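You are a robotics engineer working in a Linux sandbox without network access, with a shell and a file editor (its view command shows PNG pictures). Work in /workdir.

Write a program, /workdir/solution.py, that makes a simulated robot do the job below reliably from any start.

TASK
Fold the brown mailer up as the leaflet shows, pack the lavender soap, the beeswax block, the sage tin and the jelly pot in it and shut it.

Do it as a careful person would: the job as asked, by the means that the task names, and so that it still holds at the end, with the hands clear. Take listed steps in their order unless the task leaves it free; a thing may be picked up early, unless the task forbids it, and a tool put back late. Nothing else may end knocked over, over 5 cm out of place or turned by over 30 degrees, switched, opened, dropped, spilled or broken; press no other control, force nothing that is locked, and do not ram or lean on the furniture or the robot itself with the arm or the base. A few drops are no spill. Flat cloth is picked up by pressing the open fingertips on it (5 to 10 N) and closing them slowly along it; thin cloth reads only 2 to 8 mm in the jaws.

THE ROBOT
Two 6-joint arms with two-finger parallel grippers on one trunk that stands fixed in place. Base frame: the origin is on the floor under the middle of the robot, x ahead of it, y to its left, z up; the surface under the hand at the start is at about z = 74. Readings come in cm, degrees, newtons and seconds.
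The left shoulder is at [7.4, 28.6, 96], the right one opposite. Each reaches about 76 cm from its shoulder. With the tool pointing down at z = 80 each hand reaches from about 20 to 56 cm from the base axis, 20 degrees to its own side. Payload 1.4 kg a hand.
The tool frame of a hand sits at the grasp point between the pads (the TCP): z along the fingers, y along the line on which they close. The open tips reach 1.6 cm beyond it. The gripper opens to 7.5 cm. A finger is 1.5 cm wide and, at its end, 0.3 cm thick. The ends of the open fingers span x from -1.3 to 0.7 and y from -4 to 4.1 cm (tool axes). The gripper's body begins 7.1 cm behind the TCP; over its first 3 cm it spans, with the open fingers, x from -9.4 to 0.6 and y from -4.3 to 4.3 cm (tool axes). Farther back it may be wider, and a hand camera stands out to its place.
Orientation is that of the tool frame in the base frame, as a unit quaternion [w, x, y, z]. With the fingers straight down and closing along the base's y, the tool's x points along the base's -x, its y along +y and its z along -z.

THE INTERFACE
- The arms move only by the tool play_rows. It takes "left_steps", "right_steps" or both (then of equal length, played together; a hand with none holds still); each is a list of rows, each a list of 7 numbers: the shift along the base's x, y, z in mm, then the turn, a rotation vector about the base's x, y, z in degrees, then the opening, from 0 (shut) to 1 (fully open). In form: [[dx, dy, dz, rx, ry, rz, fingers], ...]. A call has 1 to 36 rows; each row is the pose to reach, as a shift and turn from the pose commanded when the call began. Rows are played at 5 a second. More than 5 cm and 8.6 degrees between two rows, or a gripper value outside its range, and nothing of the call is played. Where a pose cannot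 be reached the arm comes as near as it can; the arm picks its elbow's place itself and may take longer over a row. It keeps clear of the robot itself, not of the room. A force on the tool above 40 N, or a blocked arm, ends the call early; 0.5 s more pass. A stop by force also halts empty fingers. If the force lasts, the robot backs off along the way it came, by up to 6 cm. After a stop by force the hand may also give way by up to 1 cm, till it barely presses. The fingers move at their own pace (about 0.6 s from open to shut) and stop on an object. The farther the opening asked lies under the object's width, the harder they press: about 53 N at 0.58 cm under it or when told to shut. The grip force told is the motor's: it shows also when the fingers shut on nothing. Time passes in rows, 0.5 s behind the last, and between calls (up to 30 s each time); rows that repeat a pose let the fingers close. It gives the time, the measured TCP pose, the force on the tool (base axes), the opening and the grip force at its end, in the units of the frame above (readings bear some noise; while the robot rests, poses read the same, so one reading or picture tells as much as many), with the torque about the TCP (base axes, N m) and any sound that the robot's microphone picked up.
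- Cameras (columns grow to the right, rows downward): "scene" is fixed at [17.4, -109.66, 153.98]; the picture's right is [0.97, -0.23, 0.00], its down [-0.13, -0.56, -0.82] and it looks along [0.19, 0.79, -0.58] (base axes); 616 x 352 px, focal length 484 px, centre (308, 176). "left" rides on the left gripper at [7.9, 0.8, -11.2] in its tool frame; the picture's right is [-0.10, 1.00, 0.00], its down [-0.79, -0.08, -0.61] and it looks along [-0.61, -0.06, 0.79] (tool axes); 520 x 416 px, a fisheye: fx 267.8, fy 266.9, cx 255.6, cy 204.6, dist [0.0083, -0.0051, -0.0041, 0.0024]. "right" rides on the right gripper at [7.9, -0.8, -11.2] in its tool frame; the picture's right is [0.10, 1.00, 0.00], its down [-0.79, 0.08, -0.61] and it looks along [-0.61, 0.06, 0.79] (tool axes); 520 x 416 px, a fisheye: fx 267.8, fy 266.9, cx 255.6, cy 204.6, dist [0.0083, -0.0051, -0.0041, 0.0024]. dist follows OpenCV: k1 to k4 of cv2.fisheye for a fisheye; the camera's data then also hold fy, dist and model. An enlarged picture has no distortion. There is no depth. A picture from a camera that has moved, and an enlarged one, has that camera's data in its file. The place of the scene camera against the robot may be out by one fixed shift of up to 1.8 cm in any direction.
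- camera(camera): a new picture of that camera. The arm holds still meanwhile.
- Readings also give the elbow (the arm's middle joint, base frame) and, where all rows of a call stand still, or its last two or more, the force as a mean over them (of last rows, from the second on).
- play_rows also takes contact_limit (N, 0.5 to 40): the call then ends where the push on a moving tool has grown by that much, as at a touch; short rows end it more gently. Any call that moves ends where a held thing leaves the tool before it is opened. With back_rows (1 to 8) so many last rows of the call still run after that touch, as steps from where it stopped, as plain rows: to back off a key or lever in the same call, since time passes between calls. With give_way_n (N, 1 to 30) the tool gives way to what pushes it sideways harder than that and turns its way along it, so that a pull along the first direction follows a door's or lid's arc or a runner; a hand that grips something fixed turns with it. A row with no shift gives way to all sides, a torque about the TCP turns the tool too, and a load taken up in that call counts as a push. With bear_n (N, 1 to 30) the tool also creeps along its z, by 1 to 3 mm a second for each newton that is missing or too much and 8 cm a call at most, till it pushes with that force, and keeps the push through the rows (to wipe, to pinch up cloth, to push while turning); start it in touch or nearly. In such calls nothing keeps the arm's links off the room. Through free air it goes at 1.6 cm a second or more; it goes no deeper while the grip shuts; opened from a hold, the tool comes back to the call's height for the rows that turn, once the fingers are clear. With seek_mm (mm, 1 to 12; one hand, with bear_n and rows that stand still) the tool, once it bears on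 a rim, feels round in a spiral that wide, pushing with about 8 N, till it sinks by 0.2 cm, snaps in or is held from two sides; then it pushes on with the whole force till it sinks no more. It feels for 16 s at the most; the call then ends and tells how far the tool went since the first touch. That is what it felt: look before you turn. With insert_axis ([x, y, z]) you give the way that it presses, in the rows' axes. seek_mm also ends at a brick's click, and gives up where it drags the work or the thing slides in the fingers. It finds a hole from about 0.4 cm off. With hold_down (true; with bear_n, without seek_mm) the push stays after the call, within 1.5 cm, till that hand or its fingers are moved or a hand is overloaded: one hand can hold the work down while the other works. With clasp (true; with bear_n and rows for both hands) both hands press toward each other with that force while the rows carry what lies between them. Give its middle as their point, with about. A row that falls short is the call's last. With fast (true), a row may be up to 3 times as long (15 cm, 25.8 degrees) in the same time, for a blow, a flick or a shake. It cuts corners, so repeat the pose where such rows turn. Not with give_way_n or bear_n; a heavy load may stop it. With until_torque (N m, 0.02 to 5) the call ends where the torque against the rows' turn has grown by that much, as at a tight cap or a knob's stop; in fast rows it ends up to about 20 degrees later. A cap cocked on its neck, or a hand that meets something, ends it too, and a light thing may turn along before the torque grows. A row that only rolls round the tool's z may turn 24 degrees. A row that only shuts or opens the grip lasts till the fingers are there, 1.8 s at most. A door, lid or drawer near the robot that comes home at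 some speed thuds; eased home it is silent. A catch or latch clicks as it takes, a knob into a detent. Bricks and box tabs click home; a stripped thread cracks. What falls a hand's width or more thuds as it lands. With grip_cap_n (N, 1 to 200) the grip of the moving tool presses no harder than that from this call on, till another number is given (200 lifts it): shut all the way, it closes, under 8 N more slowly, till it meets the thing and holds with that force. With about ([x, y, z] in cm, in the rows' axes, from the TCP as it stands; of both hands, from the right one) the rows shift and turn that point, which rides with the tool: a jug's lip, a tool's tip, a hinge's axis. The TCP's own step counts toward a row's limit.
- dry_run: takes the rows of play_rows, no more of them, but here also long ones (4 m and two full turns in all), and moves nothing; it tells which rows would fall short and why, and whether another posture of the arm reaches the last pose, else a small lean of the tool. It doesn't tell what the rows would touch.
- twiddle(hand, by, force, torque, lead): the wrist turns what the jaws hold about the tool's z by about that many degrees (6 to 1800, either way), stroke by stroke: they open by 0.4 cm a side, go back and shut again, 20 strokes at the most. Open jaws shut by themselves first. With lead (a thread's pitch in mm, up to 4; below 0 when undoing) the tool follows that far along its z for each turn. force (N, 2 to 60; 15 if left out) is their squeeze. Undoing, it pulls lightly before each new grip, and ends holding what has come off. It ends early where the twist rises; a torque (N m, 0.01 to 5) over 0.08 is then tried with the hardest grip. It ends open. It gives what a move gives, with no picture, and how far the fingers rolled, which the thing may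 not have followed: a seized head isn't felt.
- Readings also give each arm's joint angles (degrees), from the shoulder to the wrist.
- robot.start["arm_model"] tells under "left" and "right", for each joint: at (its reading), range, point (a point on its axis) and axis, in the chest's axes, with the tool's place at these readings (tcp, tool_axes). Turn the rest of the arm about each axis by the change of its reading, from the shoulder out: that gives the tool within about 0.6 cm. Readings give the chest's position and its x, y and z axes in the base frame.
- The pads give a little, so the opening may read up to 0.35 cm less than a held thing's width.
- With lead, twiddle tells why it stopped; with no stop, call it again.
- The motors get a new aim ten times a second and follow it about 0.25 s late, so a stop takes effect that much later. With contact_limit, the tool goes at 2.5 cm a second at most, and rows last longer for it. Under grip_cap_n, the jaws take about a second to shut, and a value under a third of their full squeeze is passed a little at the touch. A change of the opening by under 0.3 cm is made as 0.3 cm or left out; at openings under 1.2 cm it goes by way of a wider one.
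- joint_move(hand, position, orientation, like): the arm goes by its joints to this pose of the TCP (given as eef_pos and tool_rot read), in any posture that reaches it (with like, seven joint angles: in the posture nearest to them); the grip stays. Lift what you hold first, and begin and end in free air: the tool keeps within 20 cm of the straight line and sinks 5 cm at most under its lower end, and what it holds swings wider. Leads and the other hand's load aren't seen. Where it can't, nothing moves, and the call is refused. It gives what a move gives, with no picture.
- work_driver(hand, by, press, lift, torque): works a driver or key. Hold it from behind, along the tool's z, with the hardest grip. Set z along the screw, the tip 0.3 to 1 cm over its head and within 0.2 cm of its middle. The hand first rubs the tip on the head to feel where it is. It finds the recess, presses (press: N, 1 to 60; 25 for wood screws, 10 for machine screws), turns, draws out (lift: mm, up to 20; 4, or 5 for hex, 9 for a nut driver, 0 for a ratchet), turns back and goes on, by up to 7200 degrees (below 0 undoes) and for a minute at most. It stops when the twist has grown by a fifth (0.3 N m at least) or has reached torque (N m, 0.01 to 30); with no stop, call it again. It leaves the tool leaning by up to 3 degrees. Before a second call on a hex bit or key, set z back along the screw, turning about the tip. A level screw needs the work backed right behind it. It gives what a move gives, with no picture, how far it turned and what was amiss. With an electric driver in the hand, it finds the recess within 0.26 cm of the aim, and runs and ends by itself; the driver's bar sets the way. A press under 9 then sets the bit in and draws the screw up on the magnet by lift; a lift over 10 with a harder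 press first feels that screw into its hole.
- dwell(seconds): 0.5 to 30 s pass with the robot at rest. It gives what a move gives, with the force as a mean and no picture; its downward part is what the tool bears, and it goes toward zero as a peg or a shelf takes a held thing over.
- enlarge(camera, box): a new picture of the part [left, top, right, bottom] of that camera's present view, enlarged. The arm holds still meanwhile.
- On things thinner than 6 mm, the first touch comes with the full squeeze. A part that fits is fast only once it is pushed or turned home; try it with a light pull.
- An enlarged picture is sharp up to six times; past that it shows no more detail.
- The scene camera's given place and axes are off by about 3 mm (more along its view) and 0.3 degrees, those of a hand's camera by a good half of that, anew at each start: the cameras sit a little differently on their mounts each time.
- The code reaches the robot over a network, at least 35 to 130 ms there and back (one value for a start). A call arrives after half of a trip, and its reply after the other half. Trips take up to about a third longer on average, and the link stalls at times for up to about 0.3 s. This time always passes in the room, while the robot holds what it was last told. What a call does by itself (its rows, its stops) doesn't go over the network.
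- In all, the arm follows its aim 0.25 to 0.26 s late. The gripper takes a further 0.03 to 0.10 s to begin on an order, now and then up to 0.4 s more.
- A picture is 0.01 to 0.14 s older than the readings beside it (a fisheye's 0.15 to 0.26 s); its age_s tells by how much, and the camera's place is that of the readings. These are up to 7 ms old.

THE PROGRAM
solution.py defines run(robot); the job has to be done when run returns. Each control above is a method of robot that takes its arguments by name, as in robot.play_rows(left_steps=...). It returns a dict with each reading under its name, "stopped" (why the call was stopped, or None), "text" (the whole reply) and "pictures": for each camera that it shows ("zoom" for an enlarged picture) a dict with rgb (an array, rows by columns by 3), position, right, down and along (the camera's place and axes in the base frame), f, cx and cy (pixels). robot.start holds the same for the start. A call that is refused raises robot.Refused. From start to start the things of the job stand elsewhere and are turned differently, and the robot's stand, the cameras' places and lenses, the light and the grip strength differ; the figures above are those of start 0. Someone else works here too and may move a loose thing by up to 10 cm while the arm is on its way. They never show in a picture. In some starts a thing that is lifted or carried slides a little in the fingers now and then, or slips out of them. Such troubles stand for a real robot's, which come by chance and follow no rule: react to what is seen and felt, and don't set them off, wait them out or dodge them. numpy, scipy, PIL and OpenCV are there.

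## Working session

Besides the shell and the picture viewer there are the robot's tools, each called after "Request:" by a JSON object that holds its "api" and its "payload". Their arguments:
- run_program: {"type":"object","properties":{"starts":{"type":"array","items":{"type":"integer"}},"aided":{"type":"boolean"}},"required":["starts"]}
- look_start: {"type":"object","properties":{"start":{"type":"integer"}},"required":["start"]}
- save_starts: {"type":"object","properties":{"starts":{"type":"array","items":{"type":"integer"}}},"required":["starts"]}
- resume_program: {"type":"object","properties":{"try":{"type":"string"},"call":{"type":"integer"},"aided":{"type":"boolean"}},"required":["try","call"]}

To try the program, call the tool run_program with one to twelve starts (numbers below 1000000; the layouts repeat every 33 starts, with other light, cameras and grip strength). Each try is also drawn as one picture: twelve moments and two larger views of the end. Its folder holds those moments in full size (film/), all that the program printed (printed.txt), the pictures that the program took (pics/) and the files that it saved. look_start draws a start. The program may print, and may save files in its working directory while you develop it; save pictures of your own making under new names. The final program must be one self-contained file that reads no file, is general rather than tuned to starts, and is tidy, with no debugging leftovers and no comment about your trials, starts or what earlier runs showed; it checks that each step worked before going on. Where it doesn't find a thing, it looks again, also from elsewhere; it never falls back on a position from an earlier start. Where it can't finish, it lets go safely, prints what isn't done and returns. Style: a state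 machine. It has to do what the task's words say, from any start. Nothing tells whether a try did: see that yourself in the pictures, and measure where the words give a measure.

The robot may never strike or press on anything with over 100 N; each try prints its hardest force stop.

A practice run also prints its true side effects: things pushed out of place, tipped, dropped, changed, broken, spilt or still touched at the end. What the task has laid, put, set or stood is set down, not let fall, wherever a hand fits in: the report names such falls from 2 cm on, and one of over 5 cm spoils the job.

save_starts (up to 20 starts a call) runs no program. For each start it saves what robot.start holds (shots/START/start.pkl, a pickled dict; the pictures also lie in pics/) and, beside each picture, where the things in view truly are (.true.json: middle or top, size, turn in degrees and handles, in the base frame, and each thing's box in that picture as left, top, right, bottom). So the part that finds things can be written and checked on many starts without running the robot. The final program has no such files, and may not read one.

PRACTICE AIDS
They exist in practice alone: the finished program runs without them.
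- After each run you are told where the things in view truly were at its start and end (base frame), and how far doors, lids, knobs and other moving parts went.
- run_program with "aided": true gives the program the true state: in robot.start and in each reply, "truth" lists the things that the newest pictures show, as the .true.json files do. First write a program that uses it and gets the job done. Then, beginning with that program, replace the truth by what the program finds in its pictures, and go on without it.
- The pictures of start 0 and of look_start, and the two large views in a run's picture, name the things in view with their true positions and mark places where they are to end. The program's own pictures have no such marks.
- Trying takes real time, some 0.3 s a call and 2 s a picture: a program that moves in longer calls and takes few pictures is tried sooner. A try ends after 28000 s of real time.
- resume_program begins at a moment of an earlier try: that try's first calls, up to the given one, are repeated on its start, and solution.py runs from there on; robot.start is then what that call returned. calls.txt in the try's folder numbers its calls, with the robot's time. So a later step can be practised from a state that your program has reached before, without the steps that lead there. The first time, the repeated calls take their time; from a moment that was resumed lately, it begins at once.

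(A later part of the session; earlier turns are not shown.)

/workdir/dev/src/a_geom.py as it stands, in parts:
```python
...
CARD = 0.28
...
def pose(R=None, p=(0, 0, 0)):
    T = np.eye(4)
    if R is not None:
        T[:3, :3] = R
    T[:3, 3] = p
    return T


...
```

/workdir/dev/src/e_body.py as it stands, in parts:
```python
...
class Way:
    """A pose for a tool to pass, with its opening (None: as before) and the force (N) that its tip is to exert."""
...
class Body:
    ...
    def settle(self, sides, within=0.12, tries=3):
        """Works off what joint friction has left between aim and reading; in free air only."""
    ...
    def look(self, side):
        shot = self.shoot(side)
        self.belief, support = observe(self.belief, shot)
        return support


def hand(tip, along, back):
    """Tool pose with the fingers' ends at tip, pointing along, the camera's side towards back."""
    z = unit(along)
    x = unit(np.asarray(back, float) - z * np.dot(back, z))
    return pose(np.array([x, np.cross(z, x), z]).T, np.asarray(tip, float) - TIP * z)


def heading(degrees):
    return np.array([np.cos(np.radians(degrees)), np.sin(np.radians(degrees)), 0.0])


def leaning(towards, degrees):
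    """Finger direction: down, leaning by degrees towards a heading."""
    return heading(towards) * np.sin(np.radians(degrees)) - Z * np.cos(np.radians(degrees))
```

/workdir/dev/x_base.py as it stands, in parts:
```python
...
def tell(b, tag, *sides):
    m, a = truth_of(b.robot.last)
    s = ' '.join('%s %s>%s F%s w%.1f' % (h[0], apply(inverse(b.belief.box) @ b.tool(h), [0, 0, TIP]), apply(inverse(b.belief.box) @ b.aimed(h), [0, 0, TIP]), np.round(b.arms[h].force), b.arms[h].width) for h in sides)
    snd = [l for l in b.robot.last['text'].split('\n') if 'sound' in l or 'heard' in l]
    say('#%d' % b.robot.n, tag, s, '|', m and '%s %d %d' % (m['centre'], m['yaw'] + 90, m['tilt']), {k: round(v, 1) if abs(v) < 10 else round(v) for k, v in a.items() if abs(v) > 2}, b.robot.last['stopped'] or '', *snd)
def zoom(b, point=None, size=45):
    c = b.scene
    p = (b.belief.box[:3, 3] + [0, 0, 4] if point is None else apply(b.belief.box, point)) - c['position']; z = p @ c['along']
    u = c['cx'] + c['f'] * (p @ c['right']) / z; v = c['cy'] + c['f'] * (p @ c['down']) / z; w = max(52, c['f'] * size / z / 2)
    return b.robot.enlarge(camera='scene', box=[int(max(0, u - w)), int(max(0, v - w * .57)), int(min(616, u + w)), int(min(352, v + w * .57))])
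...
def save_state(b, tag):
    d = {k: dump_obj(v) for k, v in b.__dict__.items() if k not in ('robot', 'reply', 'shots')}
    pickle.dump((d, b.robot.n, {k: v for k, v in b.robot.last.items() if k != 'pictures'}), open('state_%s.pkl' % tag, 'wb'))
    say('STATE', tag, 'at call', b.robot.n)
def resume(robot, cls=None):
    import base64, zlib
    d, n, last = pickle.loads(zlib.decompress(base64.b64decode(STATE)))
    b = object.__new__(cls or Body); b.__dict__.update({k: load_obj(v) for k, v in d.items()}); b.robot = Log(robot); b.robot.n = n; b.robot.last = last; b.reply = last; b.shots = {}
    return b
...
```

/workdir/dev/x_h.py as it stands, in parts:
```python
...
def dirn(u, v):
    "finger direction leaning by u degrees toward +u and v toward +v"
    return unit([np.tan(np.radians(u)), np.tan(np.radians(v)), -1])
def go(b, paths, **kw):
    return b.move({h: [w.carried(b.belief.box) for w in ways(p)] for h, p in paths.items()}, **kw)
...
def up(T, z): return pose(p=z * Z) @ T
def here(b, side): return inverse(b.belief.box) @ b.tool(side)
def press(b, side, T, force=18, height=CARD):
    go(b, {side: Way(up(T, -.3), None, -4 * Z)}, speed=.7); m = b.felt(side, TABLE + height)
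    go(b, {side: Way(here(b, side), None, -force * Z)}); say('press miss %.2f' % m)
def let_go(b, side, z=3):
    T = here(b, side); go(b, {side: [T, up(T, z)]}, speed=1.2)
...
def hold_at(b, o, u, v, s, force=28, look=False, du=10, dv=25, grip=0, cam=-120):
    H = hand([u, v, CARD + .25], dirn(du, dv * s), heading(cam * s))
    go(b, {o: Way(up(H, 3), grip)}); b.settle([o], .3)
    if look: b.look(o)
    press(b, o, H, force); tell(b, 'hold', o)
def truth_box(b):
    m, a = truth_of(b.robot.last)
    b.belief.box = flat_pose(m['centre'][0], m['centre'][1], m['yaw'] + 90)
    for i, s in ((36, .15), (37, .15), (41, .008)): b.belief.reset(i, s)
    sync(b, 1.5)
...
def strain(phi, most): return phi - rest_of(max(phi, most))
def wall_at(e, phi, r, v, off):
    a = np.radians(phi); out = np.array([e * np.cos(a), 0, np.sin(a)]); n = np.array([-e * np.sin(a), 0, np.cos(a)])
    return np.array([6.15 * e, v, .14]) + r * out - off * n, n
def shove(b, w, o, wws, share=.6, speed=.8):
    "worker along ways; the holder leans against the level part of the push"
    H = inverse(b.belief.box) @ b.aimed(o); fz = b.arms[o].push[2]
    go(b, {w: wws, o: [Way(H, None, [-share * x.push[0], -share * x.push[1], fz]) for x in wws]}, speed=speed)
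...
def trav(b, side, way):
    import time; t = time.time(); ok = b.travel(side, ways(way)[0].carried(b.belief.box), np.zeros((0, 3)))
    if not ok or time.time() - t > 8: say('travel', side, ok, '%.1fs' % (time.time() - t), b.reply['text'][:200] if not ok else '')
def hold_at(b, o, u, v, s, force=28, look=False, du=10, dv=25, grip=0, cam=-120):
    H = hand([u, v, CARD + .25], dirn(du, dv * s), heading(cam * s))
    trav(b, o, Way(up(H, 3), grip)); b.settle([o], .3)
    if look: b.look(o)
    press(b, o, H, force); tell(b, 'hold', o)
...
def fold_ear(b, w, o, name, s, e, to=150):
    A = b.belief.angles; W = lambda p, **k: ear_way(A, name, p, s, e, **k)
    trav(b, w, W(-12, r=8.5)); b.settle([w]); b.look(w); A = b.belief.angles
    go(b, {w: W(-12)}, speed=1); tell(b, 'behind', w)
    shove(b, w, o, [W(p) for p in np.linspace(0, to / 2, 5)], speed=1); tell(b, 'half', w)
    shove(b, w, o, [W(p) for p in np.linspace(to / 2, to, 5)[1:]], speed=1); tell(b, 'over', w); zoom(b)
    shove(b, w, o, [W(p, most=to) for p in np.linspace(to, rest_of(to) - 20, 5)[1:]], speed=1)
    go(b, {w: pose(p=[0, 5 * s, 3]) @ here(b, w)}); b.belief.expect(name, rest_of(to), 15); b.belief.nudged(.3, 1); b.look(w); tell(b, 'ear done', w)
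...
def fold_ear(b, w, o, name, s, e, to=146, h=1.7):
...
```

```bash
cd /workdir/dev; cat src/a_geom.py src/b_kin.py src/e_body.py
```

```text
import re

import numpy as np
import cv2
from scipy.spatial import cKDTree
from scipy.spatial.transform import Rotation as Rot

TABLE = 74.0
CARD = 0.28
X, Y, Z = np.eye(3)


# ---------------------------------------------------------------- poses

def unit(v):
    v = np.asarray(v, float)
    return v / np.linalg.norm(v)


def turn(axis, degrees):
    return cv2.Rodrigues(unit(axis) * np.radians(degrees))[0]


def rotvec(R):
    return Rot.from_matrix(R).as_rotvec()


def pose(R=None, p=(0, 0, 0)):
    T = np.eye(4)
    if R is not None:
        T[:3, :3] = R
    T[:3, 3] = p
    return T


def inverse(T):
    return pose(T[:3, :3].T, -T[:3, :3].T @ T[:3, 3])


def apply(T, points):
    return np.asarray(points, float) @ T[:3, :3].T + T[:3, 3]


def about(point, axis, degrees):
    R = turn(axis, degrees)
    return pose(R, np.asarray(point, float) - R @ point)


def twist(x):
    """Pose from a shift (cm) and a rotation vector (radians)."""
    return pose(cv2.Rodrigues(np.asarray(x[3:6], float))[0], x[:3])


def untwist(T):
    return np.r_[T[:3, 3], rotvec(T[:3, :3])]


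def blend(A, B, s):
    R = cv2.Rodrigues(s * rotvec(B[:3, :3] @ A[:3, :3].T))[0] @ A[:3, :3]
    return pose(R, A[:3, 3] + s * (B[:3, 3] - A[:3, 3]))


def gap(A, B):
    """Distance (cm) and angle (degrees) between two poses."""
    return (np.linalg.norm(A[:3, 3] - B[:3, 3]),
            np.degrees(np.linalg.norm(rotvec(B[:3, :3] @ A[:3, :3].T))))


def flat_pose(x, y, yaw, z=TABLE):
    return pose(turn(Z, yaw), (x, y, z))


def yaw_of(T):
    return np.degrees(np.arctan2(T[1, 0], T[0, 0]))


def wrap(degrees, period=360.0):
    return (degrees + period / 2) % period - period / 2


# ---------------------------------------------------------------- the mailer
# Mailer frame: origin under the middle of the floor, x towards the lid, y to
# the left. Every panel is given as it lies in the flat blank.

def mirrored(half):
    return half + [(u, -v) for u, v in reversed(half)]


def make_panels():
    """name: (parent, point on the crease, axis of the fold, outline)."""
    panels = {
        'floor': (None, (0, 0), X, mirrored([(-6.15, 9.83), (6.15, 9.83)])),
        'front': ('floor', (-6.15, 0), Y, mirrored([(-11.35, .3), (-11.7, .8), (-12.38, 1.05), (-12.38, 9.5), (-6.15, 9.5)])),
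        'back': ('floor', (6.15, 0), -Y, mirrored([(6.15, 9.5), (12.42, 9.5)])),
        'lid': ('back', (12.42, 0), -Y, mirrored([(12.42, 8.72), (24.38, 8.72)])),
        'tuck': ('lid', (24.38, 0), -Y, mirrored([(24.38, 8.15), (27.7, 8.15), (28.75, 7.85), (29.55, 7.05), (29.85, 6.0)])),
    }
    ear = [(12.2, 9.5), (12.0, 12.75), (10.63, 15.2), (6.9, 15.2), (6.48, 14.75), (6.48, 9.5)]
    wing = [(12.65, 8.72), (12.8, 9.4), (13.2, 10.4), (14.1, 11.55), (15.3, 12.55), (17.7, 14.0), (21.75, 14.0), (23.6, 8.72)]
    inner = [(-5.85, 16.81), (-5.55, 22.87), (-4.4, 22.87), (-4.2, 23.17), (-2.2, 23.17), (-2.0, 22.87),
             (2.0, 22.87), (2.2, 23.17), (4.2, 23.17), (4.4, 22.87), (5.55, 22.87), (5.85, 16.81)]
    for side, s in (('L', 1), ('R', -1)):
        for name, parent, crease, outline in (
                ('outer' + side, 'floor', 9.83, [(-6.25, 9.83), (-6.25, 16.12), (6.25, 16.12), (6.25, 9.83)]),
                ('top' + side, 'outer' + side, 16.12, [(-5.87, 16.12), (-5.87, 16.81), (5.87, 16.81), (5.87, 16.12)]),
                ('inner' + side, 'top' + side, 16.81, inner),
                ('frontear' + side, 'front', 9.5, [(-u, v) for u, v in ear]),
                ('backear' + side, 'back', 9.5, ear),
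                ('wing' + side, 'lid', 8.72, wing)):
            panels[name] = (parent, (0, s * crease), s * X, [(u, s * v) for u, v in outline])
    return {name: (parent, np.array([*crease, CARD / 2]), axis, np.array(outline, float))
            for name, (parent, crease, axis, outline) in panels.items()}


PANELS = make_panels()
NAMES = list(PANELS)


def panel_poses(angles):
    """For each panel, the pose that carries it from the flat blank to its folded place."""
    poses = {}
    for name, (parent, crease, axis, _) in PANELS.items():
        poses[name] = np.eye(4) if parent is None else poses[parent] @ about(crease, axis, angles.get(name, 0.0))
    return poses


def inside_outline(outline, points):
    a, b = outline, np.roll(outline, -1, axis=0)
    u, v = points[:, :1], points[:, 1:2]
    spans = (a[:, 1] > v) != (b[:, 1] > v)
    slope = (b[:, 0] - a[:, 0]) / np.where(b[:, 1] == a[:, 1], 1.0, b[:, 1] - a[:, 1])
    return (spans & (u < a[:, 0] + (v - a[:, 1]) * slope)).sum(axis=1) % 2 == 1


# ---------------------------------------------------------------- cameras

class View:
    """One picture with its lens and its place as the robot reads it."""

    def __init__(self, picture):
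        self.rgb = np.asarray(picture['rgb'])
        self.height, self.width = self.rgb.shape[:2]
        self.f = np.array([picture['f'], picture.get('fy', picture['f'])], float)
        self.centre = np.array([picture['cx'], picture['cy']], float)
        self.dist = np.array(picture['dist'], float) if picture.get('model') == 'fisheye' else None
        axes = np.array([picture['right'], picture['down'], picture['along']], float).T
        self.read_pose = pose(Rot.from_matrix(axes).as_matrix(), picture['position'])

    def bent(self, theta):
        k, t = self.dist, theta * theta
        return theta * (1 + t * (k[0] + t * (k[1] + t * (k[2] + t * k[3]))))

    def project(self, P):
        """Pixels of points given in the camera's frame."""
        if self.dist is None:
            return self.centre + self.f * P[..., :2] / np.maximum(P[..., 2:], 1e-3)
        r = np.maximum(np.hypot(P[..., 0], P[..., 1]), 1e-9)
        return self.centre + self.f * P[..., :2] * (self.bent(np.arctan2(r, P[..., 2])) / r)[..., None]

    def rays(self, pixels):
        q = (np.asarray(pixels, float) - self.centre) / self.f
        if self.dist is None:
            d = np.concatenate([q, np.ones(q.shape[:-1] + (1,))], axis=-1)
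            return d / np.linalg.norm(d, axis=-1, keepdims=True)
        r = np.maximum(np.hypot(q[..., 0], q[..., 1]), 1e-9)
        theta = r.copy()
        for _ in range(5):
            theta += r - self.bent(theta)
        return np.concatenate([q * (np.sin(theta) / r)[..., None], np.cos(theta)[..., None]], axis=-1)


# ---------------------------------------------------------------- arms

class Chain:
    """Kinematics of one arm, from the model that the robot tells."""

    def __init__(self, model, chest):
        used = [i for i, a in enumerate(model['axis']) if np.linalg.norm(a) > 0.5]
        self.used = used
        self.at = np.array(model['at'], float)[used]
        self.range = np.array(model['range'], float)[used]
        self.points = apply(chest, np.array(model['point'], float)[used])
        self.axes = np.array([unit(model['axis'][i]) for i in used]) @ chest[:3, :3].T
        self.tool = chest @ pose(Rot.from_matrix(np.array(model['tool_axes']).T).as_matrix(), model['tcp'])

    def forward(self, q):
        """Tool pose, and a point and the direction of each joint's axis."""
        T, points, axes = np.eye(4), [], []
        for point, axis, angle in zip(self.points, self.axes, q - self.at):
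            points.append(apply(T, point))
            axes.append(T[:3, :3] @ axis)
            T = T @ about(point, axis, angle)
        return T @ self.tool, np.array(points), np.array(axes)

    def forward_many(self, Q):
        """The same for many postures at once."""
        R, p, points, axes = np.tile(np.eye(3), (len(Q), 1, 1)), np.zeros((len(Q), 3)), [], []
        for point, axis, angles in zip(self.points, self.axes, np.radians(Q - self.at).T):
            points.append(R @ point + p)
            axes.append(R @ axis)
            R = R @ Rot.from_rotvec(angles[:, None] * axis).as_matrix()
            p = points[-1] - R @ point
        return R @ self.tool[:3, :3], R @ self.tool[:3, 3] + p, np.stack(points, 1), np.stack(axes, 1)

    def jacobian(self, q):
        T, points, axes = self.forward(q)
        return T, np.vstack([np.cross(axes, T[:3, 3] - points).T, axes.T])

    def solve(self, goal, q=None):
        """Joint angles for a tool pose, and how far (degrees) they stay from their ends; below 0 if out of reach."""
        if q is None:
            q = np.array([0, 30, 80, 60, 90, 0], float)
            out = goal[:2, 3] - self.points[0, :2]
            q[0] = np.degrees(np.arctan2(out[1], out[0])) * self.axes[0, 2]
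        q = np.array(q, float)
        for _ in range(60):
            T, J = self.jacobian(q)
            miss = np.r_[goal[:3, 3] - T[:3, 3], 20 * rotvec(goal[:3, :3] @ T[:3, :3].T)]
            if np.linalg.norm(miss) < 0.02:
                return q, min((q - self.range[:, 0]).min(), (self.range[:, 1] - q).min())
            J[3:] *= 20
            step = np.degrees(np.linalg.solve(J.T @ J + 2.0 * np.eye(6), J.T @ miss))
            q = q + step * min(1.0, 25 / np.abs(step).max())
            q[5] = wrap(q[5])
        return q, -90.0


def make_chains(start):
    chest = pose(np.array(start['chest axes'], float).T, start['chest position'])
    return {side: Chain(start['arm_model'][side], chest) for side in ('left', 'right')}


# ---------------------------------------------------------------- moving the arms

OPEN = 7.5
TIP = 1.6


class Trouble(Exception):
    """A step did not go as it should."""


class Way:
    """A pose for a tool to pass, with its opening (None: as before) and the force (N) that its tip is to exert."""

    def __init__(self, T, grip=None, push=(0, 0, 0)):
        self.T, self.grip, self.push = T, grip, np.array(push, float)

    def carried(self, frame):
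        return Way(frame @ self.T, self.grip, frame[:3, :3] @ self.push)


def ways(path):
    return [w if isinstance(w, Way) else Way(w) for w in (path if isinstance(path, list) else [path])]


class Arm:
    def __init__(self, side, chain, reply):
        self.side, self.chain = side, chain
        self.read(reply)
        self.rest()
        self.grip = min(self.width, OPEN)

    def read(self, reply):
        self.read_pose = read_pose(reply, self.side)
        self.q, _ = self.chain.solve(self.read_pose, np.array(reply[self.side + '_joint angles'], float)[self.chain.used])
        self.width = reply[self.side + '_width']
        self.force = np.array(reply[self.side + '_force'], float)

    def rest(self):
        self.command, self.aim, self.lead, self.push = self.read_pose, self.q.copy(), np.zeros(6), np.zeros(3)

    def commanded(self, aim, lead, push):
        """The pose to ask for, so that the soft joints stand at aim while the tip pushes."""
        T, points, axes = self.chain.forward(aim)
        torque = np.cross(axes, apply(T, TIP * Z) - points) @ push / 100
        q = aim + lead + np.degrees(torque / JOINT_STIFFNESS)
        return self.chain.forward(np.clip(q, self.chain.range[:, 0] + 2.5, self.chain.range[:, 1] - 2.5))[0]


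class Body:
    """The two arms, moved by where their tools truly are."""

    def __init__(self, robot):
        self.robot = robot
        chains = make_chains(robot.start)
        self.arms = {side: Arm(side, chains[side], robot.start) for side in SIDES}
        self.belief = Belief(chains)

    def tool(self, side):
        return self.belief.tool(side, self.arms[side].q)

    def aimed(self, side):
        return self.belief.tool(side, self.arms[side].aim)

    def take(self, reply):
        for side, arm in self.arms.items():
            before = arm.q
            arm.read(reply)
            self.belief.joints_moved(side, arm.q - before)
        self.reply = reply

    def play(self, plans, **options):
        """Plays rows of (joint aim, lead against friction, push, opening) for one or both arms."""
        for first in range(0, len(next(iter(plans.values()))), 36):
            steps, asked = {}, {}
            for side, plan in plans.items():
                arm = self.arms[side]
                asked[side] = [(arm.commanded(*row[:3]), *row) for row in plan[first:first + 36]]
                steps[side + '_steps'] = [[*(10 * (T[:3, 3] - arm.command[:3, 3])).tolist(),
                                           *np.degrees(rotvec(T[:3, :3] @ arm.command[:3, :3].T)).tolist(),
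                                           float(np.clip(grip / OPEN, 0, 1))] for T, _, _, _, grip in asked[side]]
            reply = self.robot.play_rows(**steps, **options)
            self.take(reply)
            short = dict(re.findall(r'(left|right) hand out of reach.*?row (\d+)', reply['text']))
            last = min(map(int, short.values()), default=0) - 1
            for side in plans:
                arm = self.arms[side]
                arm.command, arm.aim, arm.lead, arm.push, arm.grip = asked[side][last]
                if reply['stopped'] or side in short:
                    arm.rest()
            if reply['stopped'] or short:
                return False
        return True

    def move(self, paths, speed=2.5, hold=0, ramp=3.0, leading=0.85, **options):
        """Takes the tools along their ways (base frame), the two in step; speed is in cm a row."""
        paths = {side: [Way(self.aimed(side), self.arms[side].grip, self.arms[side].push)] + ways(path) for side, path in paths.items()}
        legs = max(len(path) for path in paths.values()) - 1
        counts = np.ones(legs, int)
        for path in paths.values():
            path += [path[-1]] * (legs + 1 - len(path))
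            for i, (a, b) in enumerate(zip(path, path[1:])):
                distance, angle = gap(a.T, b.T)
                strain = np.linalg.norm(b.push - a.push)
                counts[i] = max(counts[i], 1 + int(max(distance / speed, angle / min(6.0, 4 * speed)) + strain / ramp))
        plans = {side: [] for side in paths}
        for side, path in paths.items():
            arm = self.arms[side]
            q, lead, grip = arm.aim, arm.lead, arm.grip
            for a, b, count in zip(path, path[1:], counts):
                before, grip = grip, grip if b.grip is None else b.grip
                for s in np.arange(1, count + 1) / count:
                    aim, room = self.belief.joints_for(side, blend(a.T, b.T, s), q)
                    if room < 1.0:
                        raise Trouble(f'the {side} hand cannot reach {np.round(b.T[:3, 3], 1)}')
                    lead = np.clip(lead + np.clip(3 * (aim - q), -0.6, 0.6), -leading * JOINT_FRICTION, leading * JOINT_FRICTION)
                    q = aim
                    plans[side].append((q, lead, a.push + s * (b.push - a.push), before + s * (grip - before)))
            plans[side] += [plans[side][-1]] * hold
        return self.play(plans, **options)

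    def balls(self, side):
        centres, radii = arm_balls(self.belief, side, self.arms[side].q, self.arms[side].width)
        return centres[0], radii

    def posture(self, side, T):
        q, room = self.belief.joints_for(side, T, None)
        if room < 1.0:
            q, room = self.belief.joints_for(side, T, self.arms[side].aim)
        if room < 1.0:
            raise Trouble(f'the {side} hand cannot reach {np.round(T[:3, 3], 1)}')
        return q

    def travel(self, side, way, cloud, load=None):
        """Takes one tool through free air to a pose, around the mailer and a cloud of other things."""
        arm, way = self.arms[side], ways(way)[0]
        grip = arm.grip if way.grip is None else way.grip
        cloud = np.vstack([cloud, mailer_points(self.belief.box, self.belief.angles)])
        route = Route(self.belief, side, max(grip, arm.width), cloud, self.balls(OTHER[side]), load)
        path = route.find(arm.aim, self.posture(side, way.T))
        if path is None:
            raise Trouble(f'no free way for the {side} hand to {np.round(way.T[:3, 3], 1)}')
        plan, lead = [], arm.lead
        for a, b in zip(path, path[1:]):
            poses = [arm.chain.forward(a + s * (b - a))[0] for s in np.linspace(0, 1, 9)]
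            distance, angle = 8 * np.max([gap(A, B) for A, B in zip(poses, poses[1:])], axis=0)
            count = 1 + int(max(distance / 2.6, angle / 6.0))
            for s in np.arange(1, count + 1) / count:
                lead = np.clip(lead + np.clip(3 * (b - a) / count, -0.6, 0.6), -0.85 * JOINT_FRICTION, 0.85 * JOINT_FRICTION)
                plan.append((a + s * (b - a), lead, np.zeros(3)))
            if len(path) > 2:
                plan.append(plan[-1])
        grips = np.linspace(arm.grip, grip, len(plan) + 1)[1:]
        return self.play({side: [(*row, g) for row, g in zip(plan, grips)]})

    def settle(self, sides, within=0.12, tries=3):
        """Works off what joint friction has left between aim and reading; in free air only."""
        for _ in range(tries):
            plans = {}
            for side in sides:
                arm = self.arms[side]
                distance, angle = gap(self.tool(side), self.aimed(side))
                if distance > within or angle > 10 * within:
                    miss = arm.aim - arm.q
                    pull = arm.lead + miss
                    back = (miss * pull < 0.25 * JOINT_FRICTION * np.abs(miss)) & (np.abs(miss) > 0.15)
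                    lead = np.where(back, np.sign(miss) * 0.7 * JOINT_FRICTION, arm.lead + 0.9 * miss)
                    plans[side] = [(arm.aim, np.clip(lead, -2.5 * JOINT_FRICTION, 2.5 * JOINT_FRICTION), arm.push, arm.grip)]
            if not plans:
                return
            self.play(plans)

    def felt(self, side, height):
        """The lowest corner of the fingertips rests on something of this height."""
        arm = self.arms[side]
        corners = apply(self.tool(side), [(x, y * (arm.width / 2 + t), TIP) for x in (-0.6, 0.6) for y in (-1, 1) for t in (0, 0.3)])
        lowest = corners[corners[:, 2].argmin()]
        miss = height - lowest[2]
        if abs(miss) < 1.0:
            self.belief = self.belief.measured(self.belief.arm_jacobian(side, arm.q, lowest)[2], miss, 0.05)
        return miss

    def shoot(self, side):
        view = View(self.robot.camera(camera=side)['pictures'][side])
        arm = self.arms[side]
        return dict(side=side, view=view, q=arm.q.copy(), mount=inverse(arm.read_pose) @ view.read_pose, width=arm.width)

    def look(self, side):
        shot = self.shoot(side)
        self.belief, support = observe(self.belief, shot)
        return support


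def hand(tip, along, back):
    """Tool pose with the fingers' ends at tip, pointing along, the camera's side towards back."""
    z = unit(along)
    x = unit(np.asarray(back, float) - z * np.dot(back, z))
    return pose(np.array([x, np.cross(z, x), z]).T, np.asarray(tip, float) - TIP * z)


def heading(degrees):
    return np.array([np.cos(np.radians(degrees)), np.sin(np.radians(degrees)), 0.0])


def leaning(towards, degrees):
    """Finger direction: down, leaning by degrees towards a heading."""
    return heading(towards) * np.sin(np.radians(degrees)) - Z * np.cos(np.radians(degrees))
```

```bash
cd /workdir/dev; cat x_e24.py; echo -------; cat x_e22.py; echo ------; cat x_e25.py; echo -----; cat x_e21.py; cat chk.py; cat build.py last.sh
```

```text
def run(robot):
    b = resume(robot); w, o, s = 'left', 'right', 1; V = -6.5
    truth_box(b); b.belief.expect('back', 73, 1); b.belief.expect('front', 0, .2)
    P = lambda tip, lean=43, g=7.5: pad(tip, leaning(15, lean), heading(-75), X, g)
    K = lambda phi, r=9: hand(wall_at(1, phi, r, 4, -.45)[0], dirn(35, -10), Y)
    trav(b, o, Way(P([-13.6, V, 1.6], 40), 7.5)); b.settle([o]); b.look(o); go(b, {o: P([-13.6, V, 1.5], 40)}); b.settle([o])
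    trav(b, w, Way(K(92), 0)); b.settle([w], .3)
    go(b, {w: [K(p) for p in (75, 65, 55, 42)]}, speed=.8); b.settle([w], .3); tell(b, 'rocked', w)
    go(b, {o: P([-9.2, V, 1.5])}, speed=.8, contact_limit=12); tell(b, 'under', o)
    go(b, {w: [K(p) for p in (55, 65, 75, 90)]}, speed=.8); tell(b, 'released', w, o); truth_box(b)
    w, o, s = o, w, -s
    Hh = hand([.8, 3.8, CARD + .25], dirn(3, -21), heading(125))
    go(b, {o: [up(Hh, 3), up(Hh, 1)]}, speed=1.5); b.settle([o], .3); go(b, {o: Way(Hh, None, -28 * Z)}); tell(b, 'held', o, w); truth_box(b)
    def at(phi, most=0, r=5.0, F=None):
        p, n = wall_at(-1, phi, r, V, .14); g = np.interp(phi, [25, 50], [6, 2.4]); lean = np.interp(phi, [60, 140], [43, 48])
        if phi < 47: p = wall_at(-1, phi, 6.23, V, .14)[0] + np.interp(phi, [20, 47], [3, 1.23]) * leaning(0, 43); n = unit(n + .4 * X)
        return Way(P(p, lean, g), g, (33 * max(0, strain(phi, most)) / max(strain(max(phi, most), most), 14) / r if F is None else F) * n)
    shove(b, w, o, [at(p) for p in (40, 50, 60, 75, 90, 105, 120, 135)]); tell(b, 'pushed', w, o)
    for p, F in ((143, 8), (147, 11)):
        shove(b, w, o, [at(p, F=F)]); tell(b, 'press %d' % F, w, o)
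    b.robot.dwell(seconds=20); tell(b, 'dwelt', w)
    shove(b, w, o, [at(135, 150), at(115, 150), at(95, 150), at(88, 150)]); go(b, {w: pose(p=-5 * leaning(0, 30)) @ here(b, w)}); tell(b, 'relaxed', w)
    let_go(b, o, 3); truth_box(b)
    trav(b, w, hand([-4, -22, 14], dirn(0, 30), -Y)); trav(b, o, hand([-2, 22, 16], dirn(0, -30), Y))
    w, o, s = 'left', 'right', 1; most = 141
    hold_at(b, o, -1, -14.5 * s, s, 28, du=5, dv=32, cam=-170); a = b.belief.angles['back'] - 8
    trav(b, w, wing_way(s, a, most, v=17)); b.settle([w]); b.look(w); go(b, {w: wing_way(s, a, most)})
    shove(b, w, o, [wing_way(s, p, most) for p in np.linspace(a, 148, 8)[1:]] + [wing_way(s, 158, most, M=55)])
    b.robot.dwell(seconds=20); tell(b, 'dwelt', w)
    shove(b, w, o, [wing_way(s, p, 150) for p in np.linspace(140, 72, 5)] + [wing_way(s, 72, 150, v=18)]); let_go(b, o, 4)
    b.belief.expect('back', 84, 6); b.belief.expect('wingL', 20, 2); b.belief.nudged(.3, 1); b.look(w); b.look(o); tell(b, 'relaxed', w)
    save_state(b, 'a'); truth_box(b)
    hold_at(b, o, .5, -5.5, s, 24, du=10, dv=22, cam=-95, look=True); truth_box(b)
    fold_ear(b, w, o, 'frontearL', 1, -1); truth_box(b); fold_ear(b, w, o, 'backearL', 1, 1); zoom(b); tell(b, 'ears', w)
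    save_state(b, 'b')
-------
def run(robot):
    b = resume(robot); w, o, s, S = 'left', 'right', 1, 'L'
    truth_box(b); let_go(b, o, 2)
    hold_at(b, o, -2.5, -3, s, 24, du=8, dv=15, cam=180)
    p = -s * Y; e = np.array([-.5, 22.87 * s, .05]); L = lambda tip: pad(tip, unit(-Z + np.tan(np.radians(10)) * p), -X, p, 3)
    trav(b, w, Way(L(e - .9 * p + 1.5 * Z), 3)); b.settle([w]); b.belief.nudged(.2, .7); b.look(w)
    go(b, {w: [L(e - .9 * p - .5 * Z)]}, speed=.5); go(b, {w: Way(L(e - .9 * p), 3, -6 * Z)}, leading=0); m = b.felt(w, TABLE); F = 4
    for f in (4, 2.5, 1, -.5, -2):
        go(b, {w: Way(L(e), 3, F * p - f * Z)}, speed=.5, leading=0); d = (here(b, w)[:3, 3] - L(e)[:3, 3]) @ p; tell(b, 'slide %.1f d=%.2f' % (f, d), w)
        if d > 0: break
    def arc(al, be, f, z, dz=0):
        T = panel_poses({'outer' + S: al, 'top' + S: be / 2, 'inner' + S: be / 2})['inner' + S]
        return Way(L(apply(T, e) - dz * Z), 3, f * p + z * Z)
    go(b, {w: [arc(3, 4, F, 4), arc(10, 12, F, 4), arc(25, 16, F, 3)]}, speed=.8, ramp=4, leading=0); tell(b, 'lifted', w); zoom(b)
    go(b, {w: [arc(40, 16, 3.5, 2, .2), arc(55, 16, 3, 1, .6), arc(70, 16, 2.5, 0, 1), arc(85, 16, 2.5, 0, 1.4)]}, speed=1.2); tell(b, 'up', w); zoom(b)
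    go(b, {w: [arc(60, 10, 1, 0, 1.4), arc(35, 4, 0, 0, 1), up(arc(30, 4, 0, 0).T, 3)]}, speed=1.5); tell(b, 'off', w)
    b.belief.expect('outer' + S, 45, 10); b.belief.expect('top' + S, 2, 2.5); b.belief.expect('inner' + S, 2, 2.5)
    W = lambda *a, **k: flap_way(S, *a, **k)
    trav(b, w, W(25, 4, 35, 0, 0, r=8)); b.settle([w], .3); b.look(w)
    save_state(b, 'a')
    for row in (((30, 4, 35, 0, 0), (60, 8, 32, 0, 1.5), (88, 18, 28, 0, 3)), ((92, 35, 22, 0, 5), (92, 55, 15, 0, 6)), ((92, 72, 8, 3, 6), (92, 88, 0, 6.8, 6)), ((91, 105, 0, 6.2, 6), (90, 120, 0, 5, 6)), ((90, 135, 0, 4.1, 5), (90, 150, 0, 3.1, 4)), ((90, 165, 0, 2.1, 2), (90, 180, 0, .9, 0))):
        shove(b, w, o, [W(*a) for a in row]); tell(b, 'roll %d' % row[-1][1], w); zoom(b)
    go(b, {w: W(90, 180, 0, .6, 0)}, hold=3); tell(b, 'squeezed', w)
    for dv in (.6, -.6, 0): go(b, {w: pose(p=dv * Y) @ W(90, 180, 0, .6, 0).T}, speed=.5); tell(b, 'wiggle', w)
    go(b, {w: Way(W(90, 180, 0, .9, 0).T, 4)}, hold=2); let_go(b, w, 8); tell(b, 'open', w); zoom(b); b.shoot(w)
    save_state(b, 'b')
------
def run(robot):
    b = resume(robot); w, o, s = 'left', 'right', 1
    truth_box(b); trav(b, w, hand([-2, 22, 16], dirn(0, -30), Y))
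    hold_at(b, o, 0, -4.5, s, 24, du=0, dv=28, cam=-90, look=True)
    name, e, to = 'frontearL', -1, 135
    for i, secs in enumerate((0, 3, 10, 30, 30)):
        sync(b); A = b.belief.angles; W = lambda p, **k: ear_way(A, name, p, s, e, **k)
        if i == 0: trav(b, w, W(-12, r=8.5)); b.settle([w]); b.look(w); A = b.belief.angles; go(b, {w: W(-12)}, speed=1)
        shove(b, w, o, [W(p) for p in np.linspace(40 if i else 0, to, 8)], speed=1); tell(b, 'over', w)
        if secs: b.robot.dwell(seconds=secs); tell(b, 'dwelt %d' % secs, w)
        shove(b, w, o, [W(p, most=to) for p in np.linspace(to, 40, 6)[1:]], speed=1); tell(b, 'rest', w)
    b.robot.dwell(seconds=30); tell(b, 'later', w)
-----
def run(robot):
    b = resume(robot); w, o, s = 'left', 'right', 1
    truth_box(b); b.belief.expect('back', 73, 1); b.belief.expect('front', 0, .2)

    P = lambda tip, lean=43, g=7.5: pad(tip, leaning(15, lean), heading(-75), X, g)
    K = lambda phi, r=9: hand(wall_at(1, phi, r, 4, -.45)[0], dirn(35, -10), Y)
    trav(b, w, Way(K(92), 0)); b.settle([w], .3)
    trav(b, o, Way(P([-13.6, -4, 1.6], 40), 7.5)); b.settle([o]); b.look(o); go(b, {o: P([-13.6, -4, 1.5], 40)}); b.settle([o])

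    go(b, {w: [K(p) for p in (75, 65, 55, 42)]}, speed=.8); b.settle([w], .3); tell(b, 'rocked', w); zoom(b)
    go(b, {o: P([-9.4, -4, 1.5])}, speed=.8, contact_limit=12); tell(b, 'under', o); zoom(b); b.shoot(o)
    go(b, {w: [K(p) for p in (55, 65, 75, 90)]}, speed=.8); tell(b, 'released', w, o)
    w, o, s = o, w, -s
    Hh = hand([.8, 3.5, CARD + .25], dirn(3, -21), heading(125))
    go(b, {o: [up(Hh, 3), up(Hh, 1)]}, speed=1.5); b.settle([o], .3); go(b, {o: Way(Hh, None, -28 * Z)}); tell(b, 'held', o, w); zoom(b)
    save_state(b, 'a')
    def at(phi, most=0, r=5.0):
        p, n = wall_at(-1, phi, r, -4, .14); g = np.interp(phi, [25, 50], [6, 2.4]); lean = np.interp(phi, [60, 140], [43, 48])
        if phi < 47: p = wall_at(-1, phi, 6.23, -4, .14)[0] + np.interp(phi, [20, 47], [3, 1.23]) * leaning(0, 43); n = unit(n + .4 * X)
        return Way(P(p, lean, g), g, 33 * max(0, strain(phi, most)) / max(strain(max(phi, most), most), 14) / r * n)
    for ph in ((40, 50), (60, 75), (90, 105), (120, 135), (150,)):
        shove(b, w, o, [at(p) for p in ph]); tell(b, 'push %d' % ph[-1], w, o); zoom(b)
    shove(b, w, o, [at(125, 150), at(100, 150), at(72, 150)]); go(b, {w: pose(p=[-2, 0, 3]) @ here(b, w)}); b.belief.expect('front', 80, 12); b.belief.nudged(.7, 3); b.look(w); tell(b, 'relaxed', w)
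    let_go(b, o, 3); trav(b, o, hand([-2, 22, 16], dirn(0, -30), Y)); b.belief.expect('back', 70, 8); b.look(o)
    save_state(b, 'b')
    w, o, s = 'left', 'right', 1
    hold_at(b, o, 0, -4.5, s, 24, du=0, dv=28, cam=-90, look=True)
    fold_ear(b, w, o, 'frontearL', 1, -1); fold_ear(b, w, o, 'backearL', 1, 1); zoom(b)
    save_state(b, 'c')
from kin import *
BEL=Belief(CH)
def chk(tag,side,Ts,angles,w=0,other=None,ow=0,box=flat_pose(41.5,0,0),skip=()):
    "min clearances of a list of poses (box frame); angles may be a list"
    Ts=Ts if isinstance(Ts,list) else [Ts]; A=angles if isinstance(angles,list) else [angles]*len(Ts); W=w if isinstance(w,list) else [w]*len(Ts)
    q=None; ms=[]; pl=[]; hh=[]; tb=[]; near={}; Q=[]
    if other is not None:
        qo,mo=ik(OTHER[side],box@other); co,ro=arm_balls(BEL,OTHER[side],qo,ow)
    for T,a,ww in zip(Ts,A,W):
        q,m=ik(side,box@T,q); ms.append(m); Q.append(q)
        if m<=-90: q=None; continue
        c,r=arm_balls(BEL,side,q,ww); pl.append(room_to_plate(c,r)[0]); tb.append((c[0,:,2]-r)[6:].min()-TABLE)
        if other is not None: hh.append(room_between(c,r,co[0],ro)[0])
        for n in NAMES:
            if n in skip: continue
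            d=(cKDTree(mailer_points(box,a,[n])).query(c[0])[0]-r-.14).min()
            if d<1.0: near[n]=min(near.get(n,9),round(float(d),1))
    print('%-14s ik %s j%d plate %.1f table %.1f hands %s %s'%(tag,np.array(ms).astype(int),1+np.argmin(np.minimum(np.array(Q)-CH[side].range[:,0],CH[side].range[:,1]-np.array(Q)).min(0)),min(pl,default=0),min(tb,default=0),hh and '%.1f'%min(hh),near))
def H(u,v,s,du,dv,cam): return hand([u,v,.3],dirn(du,dv*s),heading(cam*s))
def cmdq(side,way,box,q=None):
    w=way.carried(box); q,m=ik(side,w.T,q); T,points,axes=CH[side].forward(q)
    return q,q+np.degrees(np.cross(axes,apply(T,TIP*Z)-points)@w.push/100/JOINT_STIFFNESS),m
def duo(ws,wway,hway,box,share=.6):
    "clearance actual / commanded-commanded / commanded-actual, plate (commanded), ik"
    out=[]; q=None
    for w in wway:
        q,qc,m=cmdq(ws,w,box,q); h,hc,mh=cmdq(OTHER[ws],Way(hway.T,0,[-share*w.push[0],-share*w.push[1],hway.push[2]]),box)
        B=lambda s,q,g:(lambda c,r:(c[0],r))(*arm_balls(BEL,s,q,g or 0))
        a,ac,o,oc=B(ws,q,w.grip),B(ws,qc,w.grip),B(OTHER[ws],h,hway.grip),B(OTHER[ws],hc,hway.grip)
        out.append((room_between(*a,*o),room_between(*ac,*oc),room_between(*ac,*o),room_to_plate(*ac),min(m,mh)))
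    return np.min(out,axis=0)
def dense_hand(w):
    Zs=[1.6,0,-1,-3,-4.5,-5.5,-6.5]; Xs=[-.6,-1.9,-2.8,-4.7,-6.4,-9.4,-9.4]; Ts=[.3,.55,.8,1.5,2.1,2.3,2.3]; P=[]
    for z in np.arange(1.6,-6.6,-.45):
        x=np.interp(-z,-np.array(Zs),Xs); t=np.interp(-z,-np.array(Zs),Ts)
        for xx in np.linspace(x,.65,2+int((.65-x)/1.0)):
            for s in(1,-1):
                for y in ((w/2,) if w else ())+(min(w/2+t,4.4),): P.append((xx,s*y,z))
    P+=[(x,y,z) for x in np.linspace(-9.4,.6,8) for y in np.linspace(-4.3,4.3,7) for z in(-6.5,-8.6)]
    P+=[(7.9+a,b,-11.2+c) for a in(-1.4,1.4) for b in(-2,2) for c in(-1.4,1.4)]+[(x,0,-10.8) for x in range(1,7)]
    P+=[(-4.45+2.85*np.cos(a),2.85*np.sin(a),z) for a in np.arange(8)*np.pi/4 for z in(-10,-12,-14,-16,-18.5)]
    return np.array(P)
FINE=make_panel_points(.25)
def cloud(angles,names=NAMES):
    P=panel_poses(angles); return cKDTree(np.vstack([apply(P[n],FINE[n]) for n in names]))
def cone(T,tree,w=0,tip=None,HP={}):
    "least angle (deg) by which the hand behind its tip stays off the card and table"
    P=HP.setdefault(w,None)
    if P is None: P=HP[w]=dense_hand(w)
    Q=apply(T,P); tip=apply(T,TIP*Z) if tip is None else tip; r=np.linalg.norm(Q-tip,axis=1); k=r>2.0
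    d=np.minimum(tree.query(Q[k])[0]-.14,Q[k,2]); i=np.argmin(d/np.minimum(r[k],12))
    return np.degrees(d[i]/min(r[k][i],12)),P[k][i]
def orient(du,dv,roll,back):
    return lambda tip: hand(tip,dirn(du,dv),back)@pose(turn(Z,roll))
def best_path(layers,cost=.06,cap=12):
    "layers: list of lists (score, label, T); maximise sum(min(score,cap)) - cost*turning"
    best=np.array([min(x[0],cap) for x in layers[0]]); back=[]
    for A,Bb in zip(layers,layers[1:]):
        Ra=np.array([x[2][:3,:3] for x in A]); Rb=np.array([x[2][:3,:3] for x in Bb])
        ang=np.degrees(np.arccos(np.clip((np.einsum('aij,bij->ab',Ra,Rb)-1)/2,-1,1)))
        S=best[:,None]-cost*ang-.003*ang**2; back.append(S.argmax(0)); best=S.max(0)+[min(x[0],cap) for x in Bb]
    i=best.argmax(); out=[layers[-1][i]]
    for L,bk in zip(layers[-2::-1],back[::-1]): i=bk[i]; out.append(L[i])
    return out[::-1]
import sys,glob
def text(extra=()):
    return ''.join(open(f).read() for f in sorted(glob.glob('/workdir/dev/src/*.py')))+''.join('\n\n'+open(f).read() for f in extra)
if __name__=='__main__':
    import base64,zlib
    args=[a for a in sys.argv[1:] if ':' not in a]; t=text(['/workdir/dev/x_base.py']+['/workdir/dev/'+a for a in args] if args else [])
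    for a in sys.argv[1:]:
        if ':' in a:
            k,tag=a.split(':'); f=glob.glob('/workdir/runs/%s*/state_%s.pkl'%(k,tag))[0]
            import pickle; print(f, 'call', pickle.load(open(f,'rb'))[1])
            t+='\nSTATE=%r\n'%base64.b64encode(zlib.compress(open(f,'rb').read()))
    compile(t,'solution.py','exec')
    open('/workdir/solution.py','w').write(t)
#!/bin/bash
# prints say.txt (and any traceback) of the newest run(s)
n=$(ls /workdir/runs | sed 's/_.*//' | sort -n | tail -1)
for d in /workdir/runs/${n}_*; do echo "== $d"; cat $d/say.txt 2>/dev/null | tail -n ${1:-100}; tail -n 12 $d/printed.txt; done
```

```bash
cd /workdir/dev; cat >> x_h.py <<'EOF'
def front_way(phi, most=0, r=4.2, v=-6.5, F=None, off=.4, M=33):
    p, n = wall_at(-1, phi, r, v, off); lean = np.interp(phi, [60, 140], [45, 46])
    return Way(hand(p, leaning(15, lean), heading(-75)), 0, (M * max(0, strain(phi, most)) / max(strain(max(phi, most), most), 14) / r if F is None else F) * n)
EOF
cat > x_e26.py <<'EOF'
def run(robot):
    b = resume(robot); truth_box(b); w, o, s = 'right', 'left', -1; most = 125
    trav(b, w, hand([-4, -22, 14], dirn(0, 30), -Y))
    Hh = hand([.8, 3.8, CARD + .25], dirn(3, -21), heading(125))
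    trav(b, o, Way(up(Hh, 3), 0)); b.settle([o], .3); press(b, o, Hh, 28); tell(b, 'held', o)
    trav(b, w, front_way(52, most, off=1.2)); b.settle([w]); b.look(w); truth_box(b)
    shove(b, w, o, [front_way(p, most) for p in (60, 75, 90, 105, 120, 135)]); tell(b, 'pushed', w, o)
    for p, F in ((143, 10), (147, 13)):
        shove(b, w, o, [front_way(p, F=F)]); tell(b, 'press %d' % F, w, o)
    b.robot.dwell(seconds=25); tell(b, 'dwelt', w)
    shove(b, w, o, [front_way(p, 150) for p in (135, 115, 95, 80)]); go(b, {w: pose(p=-5 * leaning(0, 30)) @ here(b, w)}); tell(b, 'relaxed', w)
    let_go(b, o, 3); truth_box(b)
    trav(b, w, hand([-4, -22, 14], dirn(0, 30), -Y)); trav(b, o, hand([-2, 22, 16], dirn(0, -30), Y))
    save_state(b, 'a')
    w, o, s = 'left', 'right', 1
    hold_at(b, o, .5, -5.5, s, 24, du=10, dv=22, cam=-95, look=True); truth_box(b)
    fold_ear(b, w, o, 'frontearL', 1, -1); truth_box(b); fold_ear(b, w, o, 'backearL', 1, 1); zoom(b); tell(b, 'ears', w)
    save_state(b, 'b')
EOF
python3 build.py x_h.py x_e26.py 049:a
```

```text
/workdir/runs/049_start15/state_a.pkl call 233
```

Request:
{"api": "resume_program", "payload": {"try": "049_start15", "call": 233, "aided": true}}

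```text
start 15: the program crashed; ended at 472 s after 19 calls; force stops 0; side effects: none; picture: runs/051_start15/film.png
truly, at the start (base frame, cm): brown mailer middle [34.4, 0.3, 74.1], turned -90.0 degrees; lavender soap middle [55.4, -23.8, 75.2], turned -66.0 degrees; brown mailer inside top [34.8, 0.3, 74.3], turned -90.0 degrees; beeswax block middle [42.8, 37.0, 75.0], turned -31.0 degrees; sage tin middle [64.9, 20.8, 75.2], turned 13.0 degrees; jelly pot middle [63.5, -21.9, 75.9], turned -15.0 degrees; brown mailer left outer wall middle [34.3, 13.3, 74.1], turned to 0.0 degrees (shut 90.0, open 0.0); brown mailer right outer wall middle [34.5, -12.7, 74.1], turned to 0.0 degrees (shut 90.0, open 0.0); brown mailer left wall top middle [34.3, 16.8, 74.1], turned to 0.0 degrees (shut 90.0, open 0.0); brown mailer left front ear middle [25.2, 12.5, 74.1], turned to -0.0 degrees (shut 90.0, open 0.0); brown mailer right wall top middle [34.5, -16.1, 74.1], turned to 0.0 degrees (shut 90.0, open 0.0); brown mailer right front ear middle [25.3, -12.0, 74.1], turned to -0.0 degrees (shut 90.0, open 0.0); brown mailer left inner wall middle [34.3, 20.3, 74.1], turned to 0.0 degrees (shut 90.0, open 0.0); brown mailer right inner wall middle [34.6, -19.6, 74.1], turned to 0.0 degrees (shut 90.0, open 0.0); brown mailer right back ear middle [43.7, -11.8, 74.1], turned to 0.0 degrees (shut 90.0, open 0.0); brown mailer front wall middle [25.1, 0.3, 74.1], turned to 0.0 degrees (shut 90.0, open 0.0)
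truly, at the end (base frame, cm): brown mailer middle [37.3, -5.5, 74.1], turned -63.0 degrees; lavender soap middle [55.4, -23.8, 75.2], turned -66.0 degrees; brown mailer inside top [37.7, -5.4, 74.3], turned -63.0 degrees; beeswax block middle [42.8, 37.0, 75.0], turned -31.0 degrees; sage tin middle [64.9, 20.8, 75.2], turned 13.0 degrees; jelly pot middle [63.5, -21.9, 75.9], turned -15.0 degrees; brown mailer left back ear middle [37.6, 8.4, 77.1], turned to -2.0 degrees (shut 90.0, open 0.0); brown mailer back wall middle [43.1, -2.5, 77.3], turned to 83.3 degrees (shut 90.0, open 0.0); brown mailer front wall middle [30.3, -9.2, 76.7], turned to 54.8 degrees (shut 90.0, open 0.0); brown mailer right front ear middle [36.0, -20.0, 76.6], turned to 1.0 degrees (shut 90.0, open 0.0); brown mailer left lid wing middle [38.2, 7.2, 86.6], turned to 20.9 degrees (shut 90.0, open 0.0); brown mailer lid middle [43.9, -2.1, 86.4], turned to 1.2 degrees (shut 90.0, open 0.0); brown mailer left outer wall middle [31.3, 6.0, 74.2], turned to 0.0 degrees (shut 90.0, open 0.0); brown mailer right outer wall middle [43.3, -17.1, 74.2], turned to 0.0 degrees (shut 90.0, open 0.0); brown mailer left wall top middle [29.7, 9.1, 74.2], turned to 0.8 degrees (shut 90.0, open 0.0); brown mailer right lid wing middle [49.0, -11.9, 86.5], turned to 1.1 degrees (shut 90.0, open 0.0)
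truly, parts that move: brown mailer left outer wall turns from 90 (shut) to 0 (open) degrees: 0 at the start, 0 to 0.7 on the way, 0 at the end; brown mailer right outer wall turns from 90 (shut) to 0 (open) degrees: 0 at the start, -0.1 to 0.4 on the way, 0 at the end; brown mailer left wall top turns from 90 (shut) to 0 (open) degrees: 0 at the start, 0 to 1.2 on the way, 0.8 at the end; brown mailer left front ear turns from 90 (shut) to 0 (open) degrees: -0 at the start, -1.3 to -0 on the way, -1.3 at the end; brown mailer right wall top turns from 90 (shut) to 0 (open) degrees: 0 at the start, 0 to 0.9 on the way, 0.7 at the end; brown mailer right front ear turns from 90 (shut) to 0 (open) degrees: -0 at the start, -0 to 1.2 on the way, 1 at the end; brown mailer left inner wall turns from 90 (shut) to 0 (open) degrees: 0 at the start, 0 to 1.1 on the way, 1 at the end; brown mailer right inner wall turns from 90 (shut) to 0 (open) degrees: 0 at the start, 0 to 0.1 on the way, 0.1 at the end
Traceback (most recent call last):
  File "solution.py", line 1158, in run
    trav(b, w, hand([-4, -22, 14], dirn(0, 30), -Y)); trav(b, o, hand([-2, 22, 16], dirn(0, -30), Y))
    ~~~~^^^^^^^^^^^^^^^^^^^^^^^^^^^^^^^^^^^^^^^^^^^^
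  File "solution.py", line 1061, in trav
    import time; t = time.time(); ok = b.travel(side, ways(way)[0].carried(b.belief.box), np.zeros((0, 3)))
                                       ~~~~~~~~^^^^^^^^^^^^^^^^^^^^^^^^^^^^^^^^^^^^^^^^^^^^^^^^^^^^^^^^^^^^
  File "solution.py", line 729, in travel
    path = route.find(arm.aim, self.posture(side, way.T))
                               ~~~~~~~~~~~~^^^^^^^^^^^^^
  File "solution.py", line 720, in posture
    raise Trouble(f'the {side} hand cannot reach {np.round(T[:3, 3], 1)}')
<run_path>.Trouble: the right hand cannot reach [ 44.1 -27.6  89.4]
```

```bash
cd /workdir/dev; ./last.sh
```

```text
== /workdir/runs/051_start15
press miss 0.44
#240 held l [ 0.1  4.4 -0.4]>[0.7 4.  0.4] F[ 0. -1. 26.] w0.0 | [38.2, -4.2, 74.1] 24 0 {'back': 89, 'wingL': 21} 
travel right True 9.7s 
   #245 look r 0.09 [44.3 -0.7] 4.0 
#246 pushed r [-1.7 -6.5  3.9]>[-3.5 -6.5  3.4] F[-2. -0.  0.] w0.0 l [ 8.7  4.6 -0.4]>[9.3 4.2 0.4] F[ 4. -2. 25.] w0.0 | [37.1, -5.5, 74.1] 28 0 {'back': 83, 'front': 55, 'wingL': 21} 
#247 press 10 r [-2.2 -6.5  2.7]>[-3.  -6.5  3. ] F[-3. -0.  4.] w0.0 l [ 8.6  4.7 -0.5]>[9.3 4.2 0.4] F[ 3. -0. 25.] w0.0 | [37.1, -5.5, 74.2] 28 0 {'back': 83, 'front': 54, 'wingL': 21} 
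#248 press 13 r [-2.9 -6.6  1.5]>[-2.8 -6.5  2.8] F[-3. -1.  3.] w0.0 l [ 8.6  4.6 -0.5]>[9.3 4.2 0.4] F[ 5. -1. 26.] w0.0 | [37.4, -5.5, 74.2] 27 1 {'front': 44, 'back': 83, 'wingL': 21} 
#249 dwelt r [-2.9 -6.6  1.5]>[-2.8 -6.5  2.8] F[-3. -1.  3.] w0.0 | [37.4, -5.5, 74.2] 27 1 {'front': 43, 'back': 83, 'wingL': 21} 
#251 relaxed r [-6.9 -7.  10.1]>[-8.6 -6.8  9. ] F[ 1.  0. -1.] w0.0 | [37.3, -5.5, 74.1] 27 0 {'back': 83, 'front': 55, 'wingL': 21} 
  File "solution.py", line 1158, in run
    trav(b, w, hand([-4, -22, 14], dirn(0, 30), -Y)); trav(b, o, hand([-2, 22, 16], dirn(0, -30), Y))
    ~~~~^^^^^^^^^^^^^^^^^^^^^^^^^^^^^^^^^^^^^^^^^^^^
  File "solution.py", line 1061, in trav
    import time; t = time.time(); ok = b.travel(side, ways(way)[0].carried(b.belief.box), np.zeros((0, 3)))
                                       ~~~~~~~~^^^^^^^^^^^^^^^^^^^^^^^^^^^^^^^^^^^^^^^^^^^^^^^^^^^^^^^^^^^^
  File "solution.py", line 729, in travel
    path = route.find(arm.aim, self.posture(side, way.T))
                               ~~~~~~~~~~~~^^^^^^^^^^^^^
  File "solution.py", line 720, in posture
    raise Trouble(f'the {side} hand cannot reach {np.round(T[:3, 3], 1)}')
<run_path>.Trouble: the right hand cannot reach [ 44.1 -27.6  89.4]
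```

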